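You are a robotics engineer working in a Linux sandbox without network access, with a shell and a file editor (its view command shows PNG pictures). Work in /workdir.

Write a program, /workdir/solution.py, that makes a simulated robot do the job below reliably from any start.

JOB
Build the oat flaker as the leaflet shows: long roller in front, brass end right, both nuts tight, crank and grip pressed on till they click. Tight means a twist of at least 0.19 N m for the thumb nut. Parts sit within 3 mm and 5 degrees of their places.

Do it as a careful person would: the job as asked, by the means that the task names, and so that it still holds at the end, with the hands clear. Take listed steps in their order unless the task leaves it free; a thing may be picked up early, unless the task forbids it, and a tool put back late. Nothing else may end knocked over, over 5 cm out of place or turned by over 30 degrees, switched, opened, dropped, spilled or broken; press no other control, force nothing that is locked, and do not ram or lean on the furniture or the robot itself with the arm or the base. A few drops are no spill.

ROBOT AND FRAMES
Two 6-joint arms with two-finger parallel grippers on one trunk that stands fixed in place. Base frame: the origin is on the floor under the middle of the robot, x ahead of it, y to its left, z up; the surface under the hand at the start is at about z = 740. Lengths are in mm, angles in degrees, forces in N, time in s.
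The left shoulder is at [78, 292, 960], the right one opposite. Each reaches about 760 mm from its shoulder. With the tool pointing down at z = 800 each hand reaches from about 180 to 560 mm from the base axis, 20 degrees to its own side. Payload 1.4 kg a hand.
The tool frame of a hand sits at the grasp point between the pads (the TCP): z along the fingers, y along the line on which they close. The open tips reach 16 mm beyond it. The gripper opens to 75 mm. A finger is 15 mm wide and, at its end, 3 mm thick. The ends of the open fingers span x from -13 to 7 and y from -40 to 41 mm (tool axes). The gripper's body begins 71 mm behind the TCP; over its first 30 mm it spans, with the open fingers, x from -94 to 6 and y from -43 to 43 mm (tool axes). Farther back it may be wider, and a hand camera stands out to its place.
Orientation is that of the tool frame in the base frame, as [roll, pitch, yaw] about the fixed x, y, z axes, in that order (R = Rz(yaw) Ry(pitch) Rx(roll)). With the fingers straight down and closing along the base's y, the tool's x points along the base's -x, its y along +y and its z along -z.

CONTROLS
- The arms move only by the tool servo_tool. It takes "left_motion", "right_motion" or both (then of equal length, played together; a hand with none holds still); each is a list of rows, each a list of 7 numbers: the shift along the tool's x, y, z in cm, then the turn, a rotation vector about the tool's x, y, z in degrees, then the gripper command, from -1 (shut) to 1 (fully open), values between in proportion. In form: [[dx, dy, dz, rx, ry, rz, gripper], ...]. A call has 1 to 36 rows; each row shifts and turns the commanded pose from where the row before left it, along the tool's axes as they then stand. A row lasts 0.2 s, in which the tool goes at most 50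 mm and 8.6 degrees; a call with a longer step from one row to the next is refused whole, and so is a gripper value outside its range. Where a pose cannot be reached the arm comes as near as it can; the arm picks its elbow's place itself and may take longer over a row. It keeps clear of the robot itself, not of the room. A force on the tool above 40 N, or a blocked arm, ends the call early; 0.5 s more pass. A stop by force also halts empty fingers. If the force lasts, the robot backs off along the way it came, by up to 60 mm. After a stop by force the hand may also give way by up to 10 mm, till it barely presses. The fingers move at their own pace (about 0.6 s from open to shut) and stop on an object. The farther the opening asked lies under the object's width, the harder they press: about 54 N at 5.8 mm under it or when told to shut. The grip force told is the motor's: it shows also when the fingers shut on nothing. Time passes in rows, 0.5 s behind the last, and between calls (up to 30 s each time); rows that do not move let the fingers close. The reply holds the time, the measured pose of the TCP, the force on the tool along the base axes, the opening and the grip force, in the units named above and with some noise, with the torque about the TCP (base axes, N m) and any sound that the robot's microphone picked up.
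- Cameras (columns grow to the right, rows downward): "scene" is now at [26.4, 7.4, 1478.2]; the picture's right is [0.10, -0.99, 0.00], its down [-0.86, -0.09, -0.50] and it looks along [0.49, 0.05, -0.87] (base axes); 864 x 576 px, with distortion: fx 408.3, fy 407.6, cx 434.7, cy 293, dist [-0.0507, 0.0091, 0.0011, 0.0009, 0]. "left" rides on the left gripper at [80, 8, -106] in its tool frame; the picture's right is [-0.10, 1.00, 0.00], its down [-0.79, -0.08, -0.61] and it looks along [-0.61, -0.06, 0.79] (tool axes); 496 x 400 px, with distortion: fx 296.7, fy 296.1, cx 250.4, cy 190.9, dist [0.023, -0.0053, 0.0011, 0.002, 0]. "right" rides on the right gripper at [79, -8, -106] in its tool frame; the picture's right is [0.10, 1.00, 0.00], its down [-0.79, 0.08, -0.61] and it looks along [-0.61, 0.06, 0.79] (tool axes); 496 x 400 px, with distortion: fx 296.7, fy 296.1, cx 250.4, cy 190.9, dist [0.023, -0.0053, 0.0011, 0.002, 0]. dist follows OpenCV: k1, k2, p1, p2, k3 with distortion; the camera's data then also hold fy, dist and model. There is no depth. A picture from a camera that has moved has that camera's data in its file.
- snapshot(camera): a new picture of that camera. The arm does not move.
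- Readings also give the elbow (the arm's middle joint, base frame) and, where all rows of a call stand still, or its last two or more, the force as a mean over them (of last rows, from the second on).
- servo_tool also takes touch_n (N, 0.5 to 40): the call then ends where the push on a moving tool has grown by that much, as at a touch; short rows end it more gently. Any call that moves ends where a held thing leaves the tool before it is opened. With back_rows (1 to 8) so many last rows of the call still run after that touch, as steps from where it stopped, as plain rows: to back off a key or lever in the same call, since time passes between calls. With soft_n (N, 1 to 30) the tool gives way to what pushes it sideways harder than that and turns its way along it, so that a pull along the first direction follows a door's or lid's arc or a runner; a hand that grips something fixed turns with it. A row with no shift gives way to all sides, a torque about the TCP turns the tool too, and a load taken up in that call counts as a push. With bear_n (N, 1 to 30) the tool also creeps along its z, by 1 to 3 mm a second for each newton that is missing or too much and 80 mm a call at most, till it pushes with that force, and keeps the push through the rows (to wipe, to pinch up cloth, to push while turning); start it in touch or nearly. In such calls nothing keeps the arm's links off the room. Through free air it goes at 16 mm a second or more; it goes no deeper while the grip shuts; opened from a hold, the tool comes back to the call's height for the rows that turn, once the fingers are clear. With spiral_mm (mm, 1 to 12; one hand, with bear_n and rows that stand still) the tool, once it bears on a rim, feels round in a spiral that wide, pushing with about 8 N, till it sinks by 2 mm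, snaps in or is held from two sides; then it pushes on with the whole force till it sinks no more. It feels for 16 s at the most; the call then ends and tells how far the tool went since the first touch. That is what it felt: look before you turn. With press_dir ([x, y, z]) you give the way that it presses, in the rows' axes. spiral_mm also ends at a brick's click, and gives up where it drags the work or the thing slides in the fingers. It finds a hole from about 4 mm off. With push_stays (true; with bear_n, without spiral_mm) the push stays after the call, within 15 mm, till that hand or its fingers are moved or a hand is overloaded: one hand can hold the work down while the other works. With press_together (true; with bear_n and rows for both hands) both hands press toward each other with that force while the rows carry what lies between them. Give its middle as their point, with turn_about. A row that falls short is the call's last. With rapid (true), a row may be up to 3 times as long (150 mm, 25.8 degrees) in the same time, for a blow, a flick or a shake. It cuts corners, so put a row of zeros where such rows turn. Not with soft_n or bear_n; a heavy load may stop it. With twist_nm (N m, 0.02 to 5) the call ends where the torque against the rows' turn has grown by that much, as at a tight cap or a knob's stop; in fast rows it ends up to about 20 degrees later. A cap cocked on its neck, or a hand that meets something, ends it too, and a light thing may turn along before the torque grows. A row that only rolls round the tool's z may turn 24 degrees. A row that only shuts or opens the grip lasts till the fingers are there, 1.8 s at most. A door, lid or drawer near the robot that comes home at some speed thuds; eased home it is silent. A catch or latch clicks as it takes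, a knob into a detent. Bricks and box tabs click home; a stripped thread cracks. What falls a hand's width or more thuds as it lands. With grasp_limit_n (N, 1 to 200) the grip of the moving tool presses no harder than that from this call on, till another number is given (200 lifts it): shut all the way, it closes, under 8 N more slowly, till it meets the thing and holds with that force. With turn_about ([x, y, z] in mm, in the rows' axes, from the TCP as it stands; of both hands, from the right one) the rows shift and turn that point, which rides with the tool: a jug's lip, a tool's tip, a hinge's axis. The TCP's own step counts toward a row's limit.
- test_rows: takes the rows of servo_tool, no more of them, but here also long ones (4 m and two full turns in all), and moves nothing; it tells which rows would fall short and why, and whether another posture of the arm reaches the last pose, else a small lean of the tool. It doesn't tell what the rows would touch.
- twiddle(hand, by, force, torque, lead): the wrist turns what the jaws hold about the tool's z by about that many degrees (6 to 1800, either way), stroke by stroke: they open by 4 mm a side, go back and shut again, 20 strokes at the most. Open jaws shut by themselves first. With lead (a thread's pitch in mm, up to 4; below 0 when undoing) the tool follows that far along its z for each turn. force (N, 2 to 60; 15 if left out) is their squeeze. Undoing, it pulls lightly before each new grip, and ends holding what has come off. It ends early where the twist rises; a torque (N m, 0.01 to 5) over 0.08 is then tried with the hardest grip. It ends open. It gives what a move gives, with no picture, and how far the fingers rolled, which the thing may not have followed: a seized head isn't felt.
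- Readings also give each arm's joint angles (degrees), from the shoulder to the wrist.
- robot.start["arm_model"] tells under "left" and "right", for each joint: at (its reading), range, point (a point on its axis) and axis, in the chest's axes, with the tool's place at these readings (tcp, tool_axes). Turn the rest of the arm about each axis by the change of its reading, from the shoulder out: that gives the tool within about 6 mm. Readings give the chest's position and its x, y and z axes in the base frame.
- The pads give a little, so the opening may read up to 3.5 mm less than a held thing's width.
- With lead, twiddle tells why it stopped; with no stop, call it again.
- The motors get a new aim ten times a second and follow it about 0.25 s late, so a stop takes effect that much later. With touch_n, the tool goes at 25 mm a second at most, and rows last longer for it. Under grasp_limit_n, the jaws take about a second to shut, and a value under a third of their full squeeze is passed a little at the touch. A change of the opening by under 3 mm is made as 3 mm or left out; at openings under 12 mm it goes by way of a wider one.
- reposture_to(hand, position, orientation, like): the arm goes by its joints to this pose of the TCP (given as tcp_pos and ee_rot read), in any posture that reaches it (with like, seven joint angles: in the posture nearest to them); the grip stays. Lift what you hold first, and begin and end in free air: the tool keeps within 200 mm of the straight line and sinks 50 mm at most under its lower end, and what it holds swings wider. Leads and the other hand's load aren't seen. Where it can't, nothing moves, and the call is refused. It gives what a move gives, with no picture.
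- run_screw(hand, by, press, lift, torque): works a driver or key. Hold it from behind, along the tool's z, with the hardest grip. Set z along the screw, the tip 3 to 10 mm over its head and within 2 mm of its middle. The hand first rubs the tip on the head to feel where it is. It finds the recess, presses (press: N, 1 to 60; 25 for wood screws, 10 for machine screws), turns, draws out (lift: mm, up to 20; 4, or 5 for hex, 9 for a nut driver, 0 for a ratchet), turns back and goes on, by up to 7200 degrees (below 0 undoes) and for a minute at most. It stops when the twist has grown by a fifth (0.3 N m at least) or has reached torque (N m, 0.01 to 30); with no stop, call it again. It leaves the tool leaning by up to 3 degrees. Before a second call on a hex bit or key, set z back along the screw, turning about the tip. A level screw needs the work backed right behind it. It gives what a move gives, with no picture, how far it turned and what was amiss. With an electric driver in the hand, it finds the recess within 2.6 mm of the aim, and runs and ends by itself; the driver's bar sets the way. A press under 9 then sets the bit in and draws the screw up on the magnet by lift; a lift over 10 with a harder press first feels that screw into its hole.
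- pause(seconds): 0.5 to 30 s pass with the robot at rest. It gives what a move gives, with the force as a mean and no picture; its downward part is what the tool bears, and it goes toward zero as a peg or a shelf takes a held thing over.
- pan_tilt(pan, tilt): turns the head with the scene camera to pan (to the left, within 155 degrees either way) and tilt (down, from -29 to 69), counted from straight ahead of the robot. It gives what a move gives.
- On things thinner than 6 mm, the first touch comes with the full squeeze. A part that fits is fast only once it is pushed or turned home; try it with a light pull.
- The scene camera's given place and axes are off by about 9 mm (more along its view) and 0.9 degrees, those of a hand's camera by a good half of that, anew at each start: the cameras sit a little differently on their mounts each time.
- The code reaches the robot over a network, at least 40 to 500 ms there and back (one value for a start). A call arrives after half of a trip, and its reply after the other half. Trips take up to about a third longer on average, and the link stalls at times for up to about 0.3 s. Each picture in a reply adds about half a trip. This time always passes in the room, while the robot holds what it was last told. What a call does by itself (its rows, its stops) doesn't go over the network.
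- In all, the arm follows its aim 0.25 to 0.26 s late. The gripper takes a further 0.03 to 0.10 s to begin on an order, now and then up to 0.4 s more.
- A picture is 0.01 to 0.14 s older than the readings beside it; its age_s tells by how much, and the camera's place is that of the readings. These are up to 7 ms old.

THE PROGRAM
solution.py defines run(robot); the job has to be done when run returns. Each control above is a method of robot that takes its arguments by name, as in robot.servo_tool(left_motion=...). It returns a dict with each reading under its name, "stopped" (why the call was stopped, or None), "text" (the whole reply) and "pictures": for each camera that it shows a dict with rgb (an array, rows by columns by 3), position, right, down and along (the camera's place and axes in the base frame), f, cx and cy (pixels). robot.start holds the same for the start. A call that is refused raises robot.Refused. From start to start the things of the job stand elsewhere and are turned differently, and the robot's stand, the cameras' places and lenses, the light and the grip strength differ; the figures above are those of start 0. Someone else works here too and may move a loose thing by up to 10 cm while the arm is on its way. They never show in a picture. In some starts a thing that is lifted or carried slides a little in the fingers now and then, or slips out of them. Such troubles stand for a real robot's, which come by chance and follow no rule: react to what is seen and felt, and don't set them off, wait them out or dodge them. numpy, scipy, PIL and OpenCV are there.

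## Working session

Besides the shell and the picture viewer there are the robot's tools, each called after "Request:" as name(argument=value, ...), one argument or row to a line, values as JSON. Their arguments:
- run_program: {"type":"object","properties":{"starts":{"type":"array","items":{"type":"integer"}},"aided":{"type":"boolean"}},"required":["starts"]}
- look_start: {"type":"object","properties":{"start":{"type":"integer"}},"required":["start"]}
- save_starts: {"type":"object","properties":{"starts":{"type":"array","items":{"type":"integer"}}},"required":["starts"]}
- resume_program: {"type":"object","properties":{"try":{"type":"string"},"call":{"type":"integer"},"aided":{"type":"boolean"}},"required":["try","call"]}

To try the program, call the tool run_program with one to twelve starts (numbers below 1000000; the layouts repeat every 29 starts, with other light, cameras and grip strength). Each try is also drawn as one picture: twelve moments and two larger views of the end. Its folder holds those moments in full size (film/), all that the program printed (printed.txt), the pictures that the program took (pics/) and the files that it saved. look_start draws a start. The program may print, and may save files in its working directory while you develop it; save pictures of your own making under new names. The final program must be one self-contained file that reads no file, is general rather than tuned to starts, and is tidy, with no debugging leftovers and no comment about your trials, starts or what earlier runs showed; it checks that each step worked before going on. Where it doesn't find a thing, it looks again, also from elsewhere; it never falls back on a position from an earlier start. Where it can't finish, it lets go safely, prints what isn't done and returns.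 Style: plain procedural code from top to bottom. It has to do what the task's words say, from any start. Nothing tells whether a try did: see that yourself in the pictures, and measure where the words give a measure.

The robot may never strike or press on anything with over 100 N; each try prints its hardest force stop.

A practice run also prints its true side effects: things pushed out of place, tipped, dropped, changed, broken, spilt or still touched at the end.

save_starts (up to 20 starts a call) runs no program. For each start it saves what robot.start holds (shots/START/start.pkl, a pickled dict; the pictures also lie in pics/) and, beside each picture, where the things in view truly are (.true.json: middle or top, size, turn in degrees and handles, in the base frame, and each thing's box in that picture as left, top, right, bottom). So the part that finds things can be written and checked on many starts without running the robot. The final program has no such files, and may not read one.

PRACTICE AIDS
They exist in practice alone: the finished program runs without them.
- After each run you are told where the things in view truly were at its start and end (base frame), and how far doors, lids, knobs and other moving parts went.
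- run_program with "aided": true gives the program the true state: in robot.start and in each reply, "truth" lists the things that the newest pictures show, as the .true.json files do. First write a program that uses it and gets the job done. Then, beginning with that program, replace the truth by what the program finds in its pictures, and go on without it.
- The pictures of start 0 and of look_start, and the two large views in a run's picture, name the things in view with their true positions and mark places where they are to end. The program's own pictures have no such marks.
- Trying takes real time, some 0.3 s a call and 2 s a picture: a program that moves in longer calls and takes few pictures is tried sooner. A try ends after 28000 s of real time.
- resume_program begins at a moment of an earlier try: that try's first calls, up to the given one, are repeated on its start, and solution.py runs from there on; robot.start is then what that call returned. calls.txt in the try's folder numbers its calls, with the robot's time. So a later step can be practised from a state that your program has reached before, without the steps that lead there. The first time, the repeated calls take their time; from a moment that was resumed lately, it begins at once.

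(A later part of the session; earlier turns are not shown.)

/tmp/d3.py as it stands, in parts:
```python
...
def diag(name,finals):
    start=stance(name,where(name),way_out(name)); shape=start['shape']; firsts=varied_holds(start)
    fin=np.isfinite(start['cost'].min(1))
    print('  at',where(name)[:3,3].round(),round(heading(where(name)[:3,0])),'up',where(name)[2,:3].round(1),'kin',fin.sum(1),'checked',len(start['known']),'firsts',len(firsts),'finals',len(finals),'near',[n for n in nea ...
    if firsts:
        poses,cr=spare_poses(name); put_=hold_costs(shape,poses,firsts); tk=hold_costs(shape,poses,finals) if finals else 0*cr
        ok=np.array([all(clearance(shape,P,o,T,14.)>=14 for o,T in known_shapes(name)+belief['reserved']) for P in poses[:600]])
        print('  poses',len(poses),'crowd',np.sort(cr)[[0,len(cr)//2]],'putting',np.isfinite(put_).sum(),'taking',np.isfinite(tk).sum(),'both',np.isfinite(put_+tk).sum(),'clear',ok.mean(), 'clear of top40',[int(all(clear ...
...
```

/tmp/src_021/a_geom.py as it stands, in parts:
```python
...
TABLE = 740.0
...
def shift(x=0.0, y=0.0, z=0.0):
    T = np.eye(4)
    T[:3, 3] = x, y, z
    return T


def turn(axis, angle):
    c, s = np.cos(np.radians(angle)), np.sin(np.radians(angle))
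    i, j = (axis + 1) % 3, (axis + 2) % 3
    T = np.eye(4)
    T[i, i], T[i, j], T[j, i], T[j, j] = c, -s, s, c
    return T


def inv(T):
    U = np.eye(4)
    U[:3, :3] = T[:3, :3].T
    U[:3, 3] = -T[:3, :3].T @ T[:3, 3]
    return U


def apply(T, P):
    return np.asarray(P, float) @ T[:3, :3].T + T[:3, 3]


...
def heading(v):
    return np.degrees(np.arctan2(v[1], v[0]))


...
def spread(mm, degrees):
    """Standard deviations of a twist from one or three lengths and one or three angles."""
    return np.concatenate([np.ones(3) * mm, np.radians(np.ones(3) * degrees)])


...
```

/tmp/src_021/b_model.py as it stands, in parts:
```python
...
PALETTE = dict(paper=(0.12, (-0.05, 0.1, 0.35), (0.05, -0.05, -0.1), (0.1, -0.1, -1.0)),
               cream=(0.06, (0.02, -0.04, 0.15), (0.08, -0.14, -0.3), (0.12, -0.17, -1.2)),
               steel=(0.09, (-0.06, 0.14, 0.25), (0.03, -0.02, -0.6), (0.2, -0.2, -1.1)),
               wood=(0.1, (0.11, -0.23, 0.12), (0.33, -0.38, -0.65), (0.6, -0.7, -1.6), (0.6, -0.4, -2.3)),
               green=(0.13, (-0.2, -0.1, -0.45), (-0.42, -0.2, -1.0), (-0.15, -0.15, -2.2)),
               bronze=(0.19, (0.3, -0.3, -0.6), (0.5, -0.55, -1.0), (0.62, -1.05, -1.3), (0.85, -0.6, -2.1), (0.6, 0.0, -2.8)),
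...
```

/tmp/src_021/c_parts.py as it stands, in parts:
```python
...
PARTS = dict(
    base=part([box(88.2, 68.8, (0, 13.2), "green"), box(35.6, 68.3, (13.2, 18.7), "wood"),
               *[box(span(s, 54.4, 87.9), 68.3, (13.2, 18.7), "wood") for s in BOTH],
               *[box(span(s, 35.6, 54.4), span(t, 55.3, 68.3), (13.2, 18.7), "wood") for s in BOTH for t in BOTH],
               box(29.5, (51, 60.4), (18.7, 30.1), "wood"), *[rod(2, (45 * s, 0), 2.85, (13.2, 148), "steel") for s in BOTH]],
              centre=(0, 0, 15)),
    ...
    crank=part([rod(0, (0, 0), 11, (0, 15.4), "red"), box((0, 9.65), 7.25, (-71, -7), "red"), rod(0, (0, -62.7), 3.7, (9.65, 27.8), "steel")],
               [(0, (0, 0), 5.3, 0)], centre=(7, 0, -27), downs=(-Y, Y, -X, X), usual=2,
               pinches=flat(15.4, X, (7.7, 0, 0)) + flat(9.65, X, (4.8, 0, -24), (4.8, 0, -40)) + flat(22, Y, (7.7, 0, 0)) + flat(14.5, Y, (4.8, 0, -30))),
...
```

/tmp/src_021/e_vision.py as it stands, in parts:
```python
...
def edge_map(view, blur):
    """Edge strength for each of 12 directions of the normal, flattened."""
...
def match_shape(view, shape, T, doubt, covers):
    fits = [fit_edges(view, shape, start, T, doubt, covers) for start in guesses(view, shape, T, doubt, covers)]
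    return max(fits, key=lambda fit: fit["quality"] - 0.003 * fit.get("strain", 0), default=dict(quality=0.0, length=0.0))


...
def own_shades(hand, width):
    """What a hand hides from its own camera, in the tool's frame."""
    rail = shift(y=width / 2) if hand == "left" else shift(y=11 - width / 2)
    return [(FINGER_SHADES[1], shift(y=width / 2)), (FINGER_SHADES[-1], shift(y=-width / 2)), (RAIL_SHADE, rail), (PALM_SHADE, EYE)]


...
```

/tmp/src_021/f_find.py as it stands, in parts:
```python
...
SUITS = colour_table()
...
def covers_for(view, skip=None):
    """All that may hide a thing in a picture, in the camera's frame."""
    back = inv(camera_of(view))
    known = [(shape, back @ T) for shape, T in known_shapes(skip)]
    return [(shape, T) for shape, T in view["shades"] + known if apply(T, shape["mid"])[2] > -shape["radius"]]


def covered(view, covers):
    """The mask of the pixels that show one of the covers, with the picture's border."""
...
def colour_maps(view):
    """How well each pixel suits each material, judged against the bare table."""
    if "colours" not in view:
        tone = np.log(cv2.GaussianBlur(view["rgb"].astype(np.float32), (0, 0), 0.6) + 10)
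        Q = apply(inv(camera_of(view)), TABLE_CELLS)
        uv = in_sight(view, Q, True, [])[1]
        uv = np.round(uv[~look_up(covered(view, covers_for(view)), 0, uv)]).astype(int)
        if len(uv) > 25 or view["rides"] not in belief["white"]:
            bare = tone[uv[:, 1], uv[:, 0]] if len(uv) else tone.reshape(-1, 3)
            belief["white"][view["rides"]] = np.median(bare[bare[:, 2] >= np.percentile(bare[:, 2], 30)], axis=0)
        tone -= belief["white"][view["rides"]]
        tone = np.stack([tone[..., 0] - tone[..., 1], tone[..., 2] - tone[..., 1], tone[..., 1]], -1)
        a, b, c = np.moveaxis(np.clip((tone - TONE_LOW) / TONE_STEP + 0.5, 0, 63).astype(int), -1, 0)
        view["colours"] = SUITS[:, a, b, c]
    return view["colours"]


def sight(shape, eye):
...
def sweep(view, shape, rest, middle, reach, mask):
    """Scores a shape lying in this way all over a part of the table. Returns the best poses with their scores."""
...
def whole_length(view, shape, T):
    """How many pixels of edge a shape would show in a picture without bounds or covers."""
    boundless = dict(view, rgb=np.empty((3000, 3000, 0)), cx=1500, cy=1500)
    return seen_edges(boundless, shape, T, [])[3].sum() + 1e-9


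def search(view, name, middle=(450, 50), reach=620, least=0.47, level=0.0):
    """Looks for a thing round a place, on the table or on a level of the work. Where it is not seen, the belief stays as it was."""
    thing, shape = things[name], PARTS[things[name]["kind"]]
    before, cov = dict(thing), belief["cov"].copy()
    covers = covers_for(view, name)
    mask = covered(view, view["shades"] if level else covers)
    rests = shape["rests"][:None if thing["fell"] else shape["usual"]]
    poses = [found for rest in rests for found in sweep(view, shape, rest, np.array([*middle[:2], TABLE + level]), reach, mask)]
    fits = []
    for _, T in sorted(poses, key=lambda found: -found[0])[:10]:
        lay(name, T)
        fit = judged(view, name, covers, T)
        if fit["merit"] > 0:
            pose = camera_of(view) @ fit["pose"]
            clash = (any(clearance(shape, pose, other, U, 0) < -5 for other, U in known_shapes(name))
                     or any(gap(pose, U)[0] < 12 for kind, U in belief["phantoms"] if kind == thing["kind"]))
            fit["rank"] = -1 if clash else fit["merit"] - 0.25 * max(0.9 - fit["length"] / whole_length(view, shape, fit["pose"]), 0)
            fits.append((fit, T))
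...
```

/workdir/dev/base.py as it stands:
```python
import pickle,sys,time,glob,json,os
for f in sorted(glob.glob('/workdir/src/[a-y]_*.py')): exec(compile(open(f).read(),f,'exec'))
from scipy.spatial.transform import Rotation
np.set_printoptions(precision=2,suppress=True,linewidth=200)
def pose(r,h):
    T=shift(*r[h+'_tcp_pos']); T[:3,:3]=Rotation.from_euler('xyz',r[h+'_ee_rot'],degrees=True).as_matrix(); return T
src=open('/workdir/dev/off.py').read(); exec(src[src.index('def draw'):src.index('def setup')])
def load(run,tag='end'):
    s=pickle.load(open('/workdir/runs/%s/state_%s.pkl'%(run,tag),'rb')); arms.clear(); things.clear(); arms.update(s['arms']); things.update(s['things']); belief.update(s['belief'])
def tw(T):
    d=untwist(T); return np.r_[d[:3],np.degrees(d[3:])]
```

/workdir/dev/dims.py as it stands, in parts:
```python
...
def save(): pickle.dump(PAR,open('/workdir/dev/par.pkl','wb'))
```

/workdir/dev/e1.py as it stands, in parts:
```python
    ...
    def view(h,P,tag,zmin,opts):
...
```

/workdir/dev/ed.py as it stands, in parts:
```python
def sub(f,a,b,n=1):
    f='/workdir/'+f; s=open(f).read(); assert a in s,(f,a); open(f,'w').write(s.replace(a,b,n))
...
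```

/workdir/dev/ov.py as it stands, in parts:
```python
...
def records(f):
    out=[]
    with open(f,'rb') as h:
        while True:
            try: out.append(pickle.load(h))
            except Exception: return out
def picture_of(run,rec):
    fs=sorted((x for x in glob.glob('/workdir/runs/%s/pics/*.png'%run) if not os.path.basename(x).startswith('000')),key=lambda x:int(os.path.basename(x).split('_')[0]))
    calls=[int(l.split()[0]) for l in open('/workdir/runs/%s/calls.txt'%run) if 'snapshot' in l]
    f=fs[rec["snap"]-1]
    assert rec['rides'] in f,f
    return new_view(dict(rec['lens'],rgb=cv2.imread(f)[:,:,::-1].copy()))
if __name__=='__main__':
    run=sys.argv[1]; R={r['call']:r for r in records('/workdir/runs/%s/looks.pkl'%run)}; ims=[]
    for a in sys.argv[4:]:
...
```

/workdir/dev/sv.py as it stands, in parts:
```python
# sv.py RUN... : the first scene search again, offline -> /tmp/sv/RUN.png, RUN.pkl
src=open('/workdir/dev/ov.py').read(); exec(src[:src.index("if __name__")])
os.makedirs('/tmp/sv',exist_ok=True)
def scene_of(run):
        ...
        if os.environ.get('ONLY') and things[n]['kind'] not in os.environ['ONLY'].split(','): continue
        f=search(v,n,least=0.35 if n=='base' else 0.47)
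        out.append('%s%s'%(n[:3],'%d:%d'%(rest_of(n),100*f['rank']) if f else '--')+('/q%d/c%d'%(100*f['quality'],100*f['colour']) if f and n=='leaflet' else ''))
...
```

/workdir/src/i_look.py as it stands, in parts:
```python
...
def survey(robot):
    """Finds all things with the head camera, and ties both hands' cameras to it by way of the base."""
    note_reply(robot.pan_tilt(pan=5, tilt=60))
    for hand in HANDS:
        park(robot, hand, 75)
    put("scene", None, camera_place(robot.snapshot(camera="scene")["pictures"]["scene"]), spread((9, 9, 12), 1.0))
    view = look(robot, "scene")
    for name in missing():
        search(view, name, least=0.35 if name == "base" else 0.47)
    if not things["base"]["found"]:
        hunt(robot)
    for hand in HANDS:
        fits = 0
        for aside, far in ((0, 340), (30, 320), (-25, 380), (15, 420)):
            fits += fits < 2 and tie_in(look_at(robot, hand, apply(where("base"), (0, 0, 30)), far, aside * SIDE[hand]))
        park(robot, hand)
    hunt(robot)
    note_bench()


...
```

```bash
cd /workdir && export OMP_NUM_THREADS=1 OPENBLAS_NUM_THREADS=1 && ls -d runs/013_* runs/020_* runs/021_* | sed 's/runs\///' > /tmp/rl.txt; echo 011_start2 >> /tmp/rl.txt; cp /tmp/rl.txt dev/runlist.txt; (ONLY=base,leaflet,crank python3 dev/sv.py $(sed -n '1~2p' /tmp/rl.txt) > /tmp/a.txt 2>&1 & ONLY=base,leaflet,crank python3 dev/sv.py $(sed -n '2~2p' /tmp/rl.txt) > /tmp/b.txt 2>&1; wait); cat /tmp/a.txt /tmp/b.txt | sort
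```

```text
_start0 5s bas0:67 lea0:56/q56/c83 cra0:74 [656. 123.] -88
_start1 5s bas0:78 lea0:56/q56/c86 cra0:81 [718. -21.] -97
_start1 7s bas0:79 lea0:57/q63/c89 cra0:85 [713. -16.] -96
_start2 5s bas0:69 lea0:51/q54/c81 cra0:80 [740. -53.] -70
_start3 7s bas0:72 lea0:48/q50/c69 cra0:78 [ 731. -182.] -90
_start4 7s bas0:74 lea-- cra0:81 [0. 0.] 0
_start5 6s bas0:67 lea0:54/q56/c89 cra0:77 [691. 192.] -88
_start6 7s bas0:77 lea0:54/q56/c89 cra0:70 [702. 215.] -85
_start6 8s bas0:77 lea0:55/q56/c86 cra0:72 [751. 216.] -86
_start7 7s bas0:68 lea0:56/q60/c86 cra0:80 [757.  82.] -101
_start8 8s bas0:73 lea0:51/q52/c83 cra0:78 [707.  19.] -79
_start9 6s bas0:80 lea0:67/q67/c85 cra0:76 [700.  24.] -91
_start9 7s bas0:80 lea0:66/q66/c86 cra0:74 [700.  24.] -90
start10 5s bas0:72 lea0:68/q71/c84 cra0:80 [718. 178.] -91
start11 8s bas0:71 lea0:66/q68/c81 cra0:81 [656.  30.] -89
start12 7s bas0:73 lea0:59/q60/c86 cra0:85 [724. 194.] -98
start12 7s bas0:75 lea0:58/q59/c85 cra0:84 [724. 194.] -97
start13 7s bas0:74 lea0:65/q85/c88 cra0:77 [792.  24.] -84
start14 7s bas0:63 lea0:65/q74/c88 cra0:74 [669. 138.] -97
start15 7s bas0:72 lea0:57/q59/c89 cra0:79 [737.  80.] -82
start16 8s bas0:80 lea0:57/q58/c84 cra0:67 [744. -50.] -82
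start17 7s bas0:67 lea0:50/q55/c79 cra0:76 [781. 138.] -87
start18 7s bas0:75 lea0:52/q55/c87 cra0:78 [782. 211.] -97
start19 8s bas0:73 lea0:66/q67/c82 cra0:74 [728.  49.] -90
start20 7s bas0:76 lea0:60/q61/c80 cra0:80 [707. 115.] -91
start21 8s bas0:69 lea0:71/q72/c82 cra0:70 [719.  87.] -89
start22 9s bas0:77 lea0:62/q66/c83 cra0:82 [762.  68.] -92
start23 8s bas0:81 lea0:64/q65/c78 cra0:83 [699. 140.] -89
start24 8s bas0:75 lea0:57/q58/c87 cra0:75 [664.  79.] -85
start25 7s bas0:79 lea0:54/q54/c82 cra0:81 [710.  29.] -95
start26 7s bas0:75 lea0:64/q77/c91 cra0:72 [708. 167.] -90
start27 7s bas0:68 lea0:67/q72/c86 cra1:56 [692.  95.] -105
start28 8s bas0:72 lea0:56/q57/c80 cra0:79 [744.  67.] -89
```

```bash
cd /workdir && cat > /tmp/t2.py <<'E'
import cv2,glob,sys,numpy as np
fs=['013_start3','013_start4','011_start2','021_start17','021_start18','013_start8','021_start25','021_start21','013_start5']
ims=[cv2.resize(cv2.imread('/tmp/sv/%s.png'%f)[60:860,750:1950],(480,320),interpolation=cv2.INTER_AREA) for f in fs]
cv2.imwrite('/tmp/m.png',np.vstack([np.hstack(ims[i:i+3]) for i in range(0,9,3)]))
E
python3 /tmp/t2.py
```

```text
(no output)
```

View /tmp/m.png

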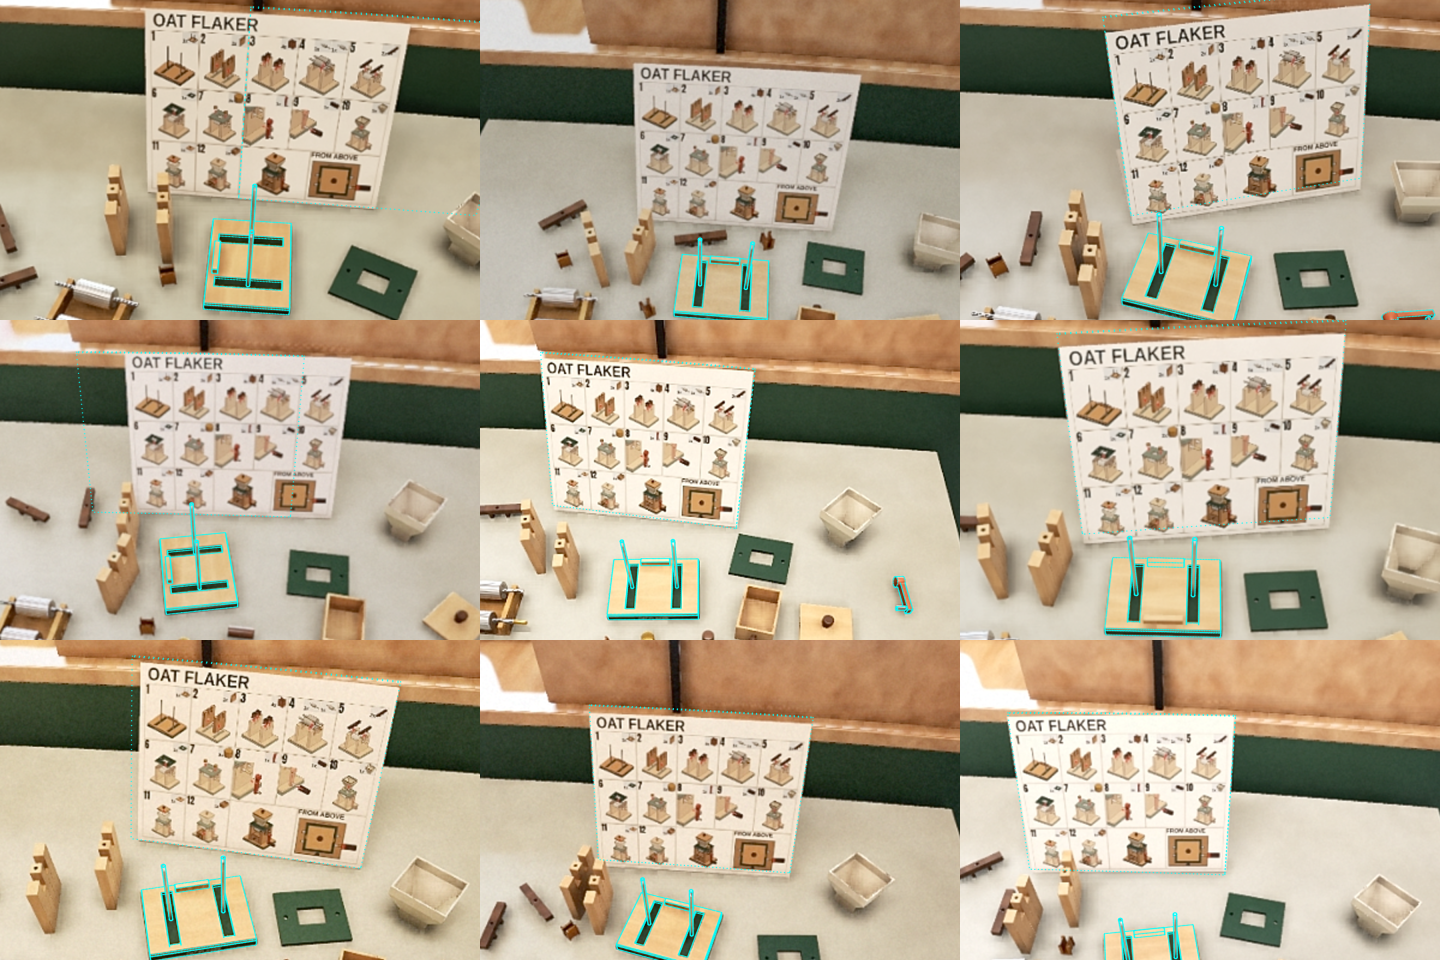

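```bash
cd /workdir && export OMP_NUM_THREADS=1 OPENBLAS_NUM_THREADS=1 && cat > /tmp/t3.py <<'E'
__name__='x'
src=open('/workdir/dev/sv.py').read(); exec(src[:src.rindex("if __name__")])
ims=[]
for run in ['013_start3','013_start4','021_start17','021_start25']:
    v=scene_of(run); search(v,'base',least=.35)
    c=colour_maps(v); paper=c[0].copy()
    g=v['tone'][...,1]
    ink=(cv2.morphologyEx(g,cv2.MORPH_BLACKHAT,np.ones((15,15)))>0.15)*1.0
    busy=(edge_map(v,1).max(0)>0.4)*1.0
    k=(21,21)
    m=np.clip(cv2.blur(paper,k)*2.2-.3,0,1)*np.clip(cv2.blur(ink,k)*8,0,1)
    ims.append(np.hstack([x[20:290,250:650]*255 for x in (paper,ink,m)]))
    sh=PARTS['leaflet']; print([(round(s,2),T[:2,3].round(),round(heading(T[:3,0]))) for s,T in sweep(v,sh,sh['rests'][0],np.array([450,50,TABLE]),620,covered(v,covers_for(v,'leaflet')))])
cv2.imwrite('/tmp/m.png',np.vstack(ims))
E
python3 /tmp/t3.py | sed 's/np.float[0-9]*//g; s/array//g'
```

```text
[((0.55), ([734.,   2.]), -94), ((0.44), ([725.,  35.]), -85), ((0.41), ([762.,  10.]), -100), ((0.4), ([735., -41.]), -82), ((0.4), ([725., 165.]), -88), ((0.4), ([ 734., -182.]), -91)]
[((0.58), ([734.,   7.]), -91), ((0.51), ([707.,  -1.]), -85), ((0.47), ([726., -36.]), -79), ((0.46), ([699., 103.]), -82), ((0.44), ([699., 130.]), -82), ((0.42), ([699., 162.]), -79)]
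[((0.49), ([770.,  52.]), -91), ((0.47), ([752.,  66.]), -88), ((0.41), ([753.,  22.]), -82), ((0.41), ([762., 139.]), -82), ((0.38), ([753., 103.]), -82), ((0.38), ([ 770., -132.]), -88)]
[((0.49), ([698.,  29.]), -94), ((0.46), ([726.,  24.]), -97), ((0.43), ([707., -42.]), -88), ((0.41), ([707., -19.]), -85), ((0.39), ([698., 107.]), -85), ((0.37), ([ 689., -160.]), -94)][ WARN:0@15.765] global loadsave.cpp:1063 imwrite_ Unsupported depth image for selected encoder is fallbacked to CV_8U.
```

View /tmp/m.png

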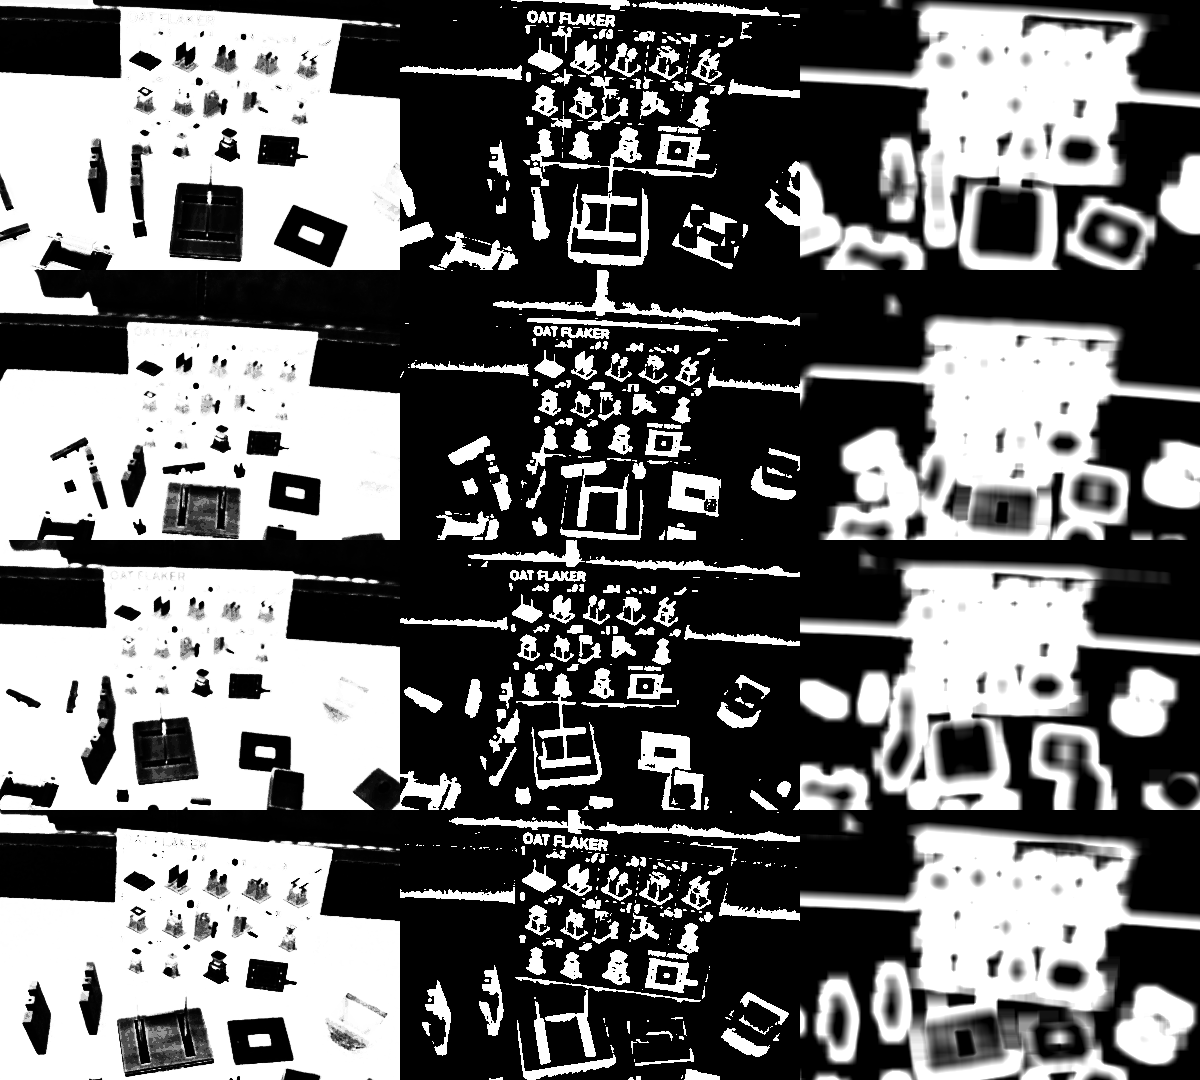

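```bash
cd /workdir && export OMP_NUM_THREADS=1 OPENBLAS_NUM_THREADS=1 && python3 - <<'E'
exec(open('/workdir/dev/ed.py').read())
sub('src/f_find.py','''        view["colours"] = SUITS[:, a, b, c]
''','''        view["colours"] = SUITS[:, a, b, c]
        ink = cv2.morphologyEx(view["tone"][..., 1], cv2.MORPH_BLACKHAT, np.ones((15, 15))) > 0.15
        view["colours"][list(PALETTE).index("paper")] *= np.minimum(8 * cv2.blur(ink * 1.0, (21, 21)), 1)
''')
sub('src/f_find.py','''key=lambda found: -found[0])[:10]:''','''key=lambda found: -found[0])[:1 if name == "leaflet" else 10]:''')
sub('src/i_look.py','''least=0.35 if name == "base" else 0.47)''','''least=dict(base=0.35, leaflet=0.2).get(name, 0.47))''')
sub('src/c_parts.py','downs=(-Y, Y, -X, X), usual=2','downs=(-Y, Y, -X, X), usual=3')
sub('dev/sv.py',"f=search(v,n,least=0.35 if n=='base' else 0.47)","things[n]['fell']=bool(os.environ.get('ALL')); f=search(v,n,least=dict(base=0.35, leaflet=0.2).get(n, 0.47))")
E
(ALL=1 python3 dev/sv.py $(sed -n '1~2p' /tmp/rl.txt) > /tmp/a.txt 2>&1 & ALL=1 python3 dev/sv.py $(sed -n '2~2p' /tmp/rl.txt) > /tmp/b.txt 2>&1; wait); cat /tmp/a.txt /tmp/b.txt | sort | sed 's/\([a-z]\)0:/\1/g' | cut -c1-200
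```

```text
Still running in the background as job /tmp/bash_jobs.1000/e3dfc2e0d2f7 (pid 10311).
```

```bash
cat /tmp/bash_jobs.1000/e3dfc2e0d2f7/stdout | sed 's/ \(bas\|dec\|box\|lid\|hop\|lon\|sho\|rac\|che\|kee\|nut\|bea\)\([6-9][0-9]\)//g'
```

```text
_start0 46s lea69/q72/c73 cra73 gri83 [697. 123.] -92
_start1 44s lea42/q43/c72 cra80 gri85 bea59 [723.  23.] -97
_start1 44s lea53/q59/c80 cra84 gri84 bea59 [714. -14.] -97
_start2 45s lea30/q30/c75 cra79 gri1:82 bea3:61 [707. -25.] -80
_start3 47s lea64/q69/c74 hop58 cra79 gri82 bea3:59 [750.  -2.] -92
_start4 44s lea65/q65/c80 cra82 gri1:91 [737.   4.] -89
_start5 37s lea52/q55/c82 hop58 cra78 gri1:92 bea3:64 [691. 192.] -88
_start6 48s lea55/q58/c77 hop59 cra72 gri89 bea59 [744. 216.] -87
_start6 49s lea44/q47/c78 hop59 cra70 gri89 [729. 224.] -89
_start7 44s lea54/q56/c75 hop53 cra81 gri85 bea3:64 [771.  79.] -99
_start8 49s lid59 lea48/q50/c72 hop59 cra78 gri1:90 bea59 bea57 [702.  20.] -80
_start9 49s lea36/q37/c78 cra74 gri80 bea3:67 bea58 bea3:56 [727.   8.] -86
_start9 50s lea35/q36/c78 cra76 gri77 bea59 bea3:49 [727.   8.] -86
start10 41s lea56/q58/c80 cra79 gri1:64 [681. 182.] -88
start11 47s lea55/q55/c73 cra81 gri1:86 bea3:63 bea3:68 bea3:76 [661.  32.] -92
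start12 44s lea57/q59/c82 hop55 cra86 gri87 bea59 [724. 192.] -97
start12 45s lea57/q59/c82 hop55 cra85 gri86 [723. 193.] -97
start13 43s lea43/q43/c82 cra74 gri1:57 bea56 [783.  35.] -89
start14 53s lid58 lea55/q55/c72 cra76 gri88 bea57 bea55 bea55 [698. 129.] -94
start15 43s lea53/q54/c80 hop58 cra79 gri79 bea59 bea52 [771.  96.] -82
start16 52s lea58/q58/c76 cra65 gri82 bea3:72 [743. -55.] -82
start17 53s lea48/q50/c81 hop52 cra74 gri1:69 nut1:74 bea3:56 [786.  54.] -92
start18 45s lea50/q53/c84 hop57 cra80 gri87 [784. 210.] -96
start19 56s lea64/q65/c75 cra75 gri1:90 [729.  48.] -90
start20 43s lid59 lea60/q61/c72 cra80 gri1:90 bea54 [708. 114.] -91
start21 40s lea36/q37/c78 hop55 cra70 gri1:69 [706.  91.] -94
start22 44s lid59 lea56/q62/c80 cra82 gri1:93 bea56 [736.  70.] -92
start23 49s lea66/q67/c72 cra83 gri82 [698. 141.] -88
start24 45s lea50/q51/c75 cra75 gri1:87 bea59 bea59 [694.  83.] -90
start25 49s lea49/q59/c77 cra82 gri84 [704.  28.] -95
start26 42s lid57 lea57/q68/c82 hop52 rac57 cra74 gri1:70 bea3:54 [721. 166.] -88
start27 44s lea53/q58/c83 hop59 cra2:83 gri86 bea56 [692.  97.] -106
start28 44s lea67/q71/c83 hop54 cra79 gri1:91 bea3:65 bea59 bea57 [754. 135.] -94
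```

```bash
cd /workdir && export OMP_NUM_THREADS=1 OPENBLAS_NUM_THREADS=1 && cat > /tmp/t4.py <<'E'
__name__='x'
src=open('/workdir/dev/ov.py').read(); exec(src[:src.rindex("if __name__")])
sh=PARTS['bearing']; flip=shift(z=30)@turn(0,180); rows=[]
for run in sys.argv[1:]:
    for r in records('/workdir/runs/%s/looks.pkl'%run):
        if r['rides']=='scene': continue
        v=None
        for n,(k,T,p) in r['things'].items():
            c=apply(T,sh['mid'])
            if k=='bearing' and p is None and 100<c[2]<330 and np.hypot(*c[:2])<.45*c[2]:
                v=v or picture_of(run,r); h=r['rides']
                cov=[(s,inv(r['mount'])@U) for s,U in own_shades(h,r['width'][h])]+[(PARTS[k2],T2) for n2,(k2,T2,p2) in r['things'].items() if n2!=n and apply(T2,PARTS[k2]['mid'])[2]>0]
                d=np.diag(spread(1.5,1.5)**2); a=match_shape(v,sh,T,d,cov); b=match_shape(v,sh,T@flip,d,cov)
                e=inv(T)[:3,3]-sh['mid']; e=e/np.linalg.norm(e)
                if a['length']>.8*whole_length(v,sh,T): rows.append((int(run.split('start')[1]),r['call'],c[2],abs(e[0]),abs(e[1]),e[2],a['quality'],b['quality'],a['length'],b['length']))
R=np.array(rows); np.save('/tmp/flip.npy',R); print(len(R))
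E
python3 /tmp/t4.py $(ls runs | grep 021_) ; python3 - <<'E'
import numpy as np
np.set_printoptions(precision=2,suppress=True,linewidth=200)
R=np.load('/tmp/flip.npy')
for nm,m in (('near',R[:,2]<210),('far',R[:,2]>=210),('top',R[:,5]>.93),('alongX',(R[:,3]>.4)&(R[:,2]<230)),('alongY',(R[:,4]>.4)&(R[:,2]<230))):
    X=R[m]; dq=X[:,6]-X[:,7]; s=((X[:,6]-.4)*X[:,8]-(X[:,7]-.4)*X[:,9])/X[:,8]
    print(nm,len(X),'dq',np.percentile(dq,[0,5,25,50,90]),'s',np.percentile(s,[0,5,25,50,90]),'q',np.median(X[:,6]),'L ratio',np.median(X[:,8]/X[:,9]))
print(R[(R[:,6]<R[:,7]-.03)&(R[:,2]<230)])
E
```

```text
245
near 172 dq [-0.06 -0.05 -0.02  0.01  0.08] s [-0.02  0.01  0.03  0.06  0.11] q 0.7068712915703368 L ratio 1.19968699111851
far 73 dq [-0.08 -0.02  0.03  0.05  0.09] s [-0.05  0.01  0.06  0.08  0.13] q 0.6726728502188911 L ratio 1.1576100972284598
top 9 dq [-0.02  0.    0.09  0.12  0.22] s [-0.05  0.01  0.16  0.18  0.25] q 0.7649921435928747 L ratio 1.3129718418129723
alongX 42 dq [0.02 0.03 0.05 0.07 0.12] s [0.04 0.06 0.07 0.09 0.15] q 0.6979658287748152 L ratio 1.1103062989168533
alongY 154 dq [-0.06 -0.05 -0.02  0.    0.05] s [-0.02  0.01  0.03  0.05  0.1 ] q 0.7068712915703368 L ratio 1.199957646203059
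[[ 14.    37.   179.17   0.04   0.84   0.55   0.69   0.74 559.84 469.17]
 [ 14.   442.   178.56   0.02   0.82   0.57   0.66   0.71 564.17 467.31]
 [ 14.   444.   163.49   0.03   0.89   0.46   0.64   0.69 619.19 515.97]
 [ 17.    33.   193.65   0.06   0.81   0.58   0.72   0.76 625.06 539.88]
 [ 17.    35.   177.85   0.02   0.83   0.56   0.65   0.69 561.93 467.52]
 [ 18.   562.   157.39   0.03   0.89   0.45   0.6    0.66 641.28 535.16]
 [ 19.   631.   151.39   0.04   0.86   0.5    0.6    0.65 672.3  559.58]
 [ 21.   499.   162.24   0.08   0.87   0.49   0.55   0.6  746.18 643.52]
 [ 21.   556.   184.43   0.08   0.43   0.9    0.64   0.68 534.36 447.12]
 [ 21.   558.   165.96   0.07   0.48   0.87   0.64   0.69 611.6  511.27]
 [ 25.    18.   182.06   0.05   0.85   0.53   0.64   0.7  594.21 499.14]
 [ 25.   279.   164.32   0.07   0.72   0.69   0.64   0.67 703.89 601.15]
 [ 26.   385.   168.8    0.11   0.81   0.58   0.67   0.71 722.58 574.56]
 [ 27.   258.   172.96   0.07   0.66   0.75   0.75   0.8  643.68 549.35]
 [ 27.   309.   155.63   0.05   0.74   0.68   0.68   0.71 617.94 510.68]
 [ 27.   365.   157.78   0.05   0.74   0.67   0.66   0.69 618.85 513.81]
 [ 28.   277.   176.24   0.07   0.83   0.55   0.69   0.72 688.82 593.13]
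 [ 28.   280.   159.47   0.02   0.87   0.49   0.62   0.67 624.88 526.01]]
```

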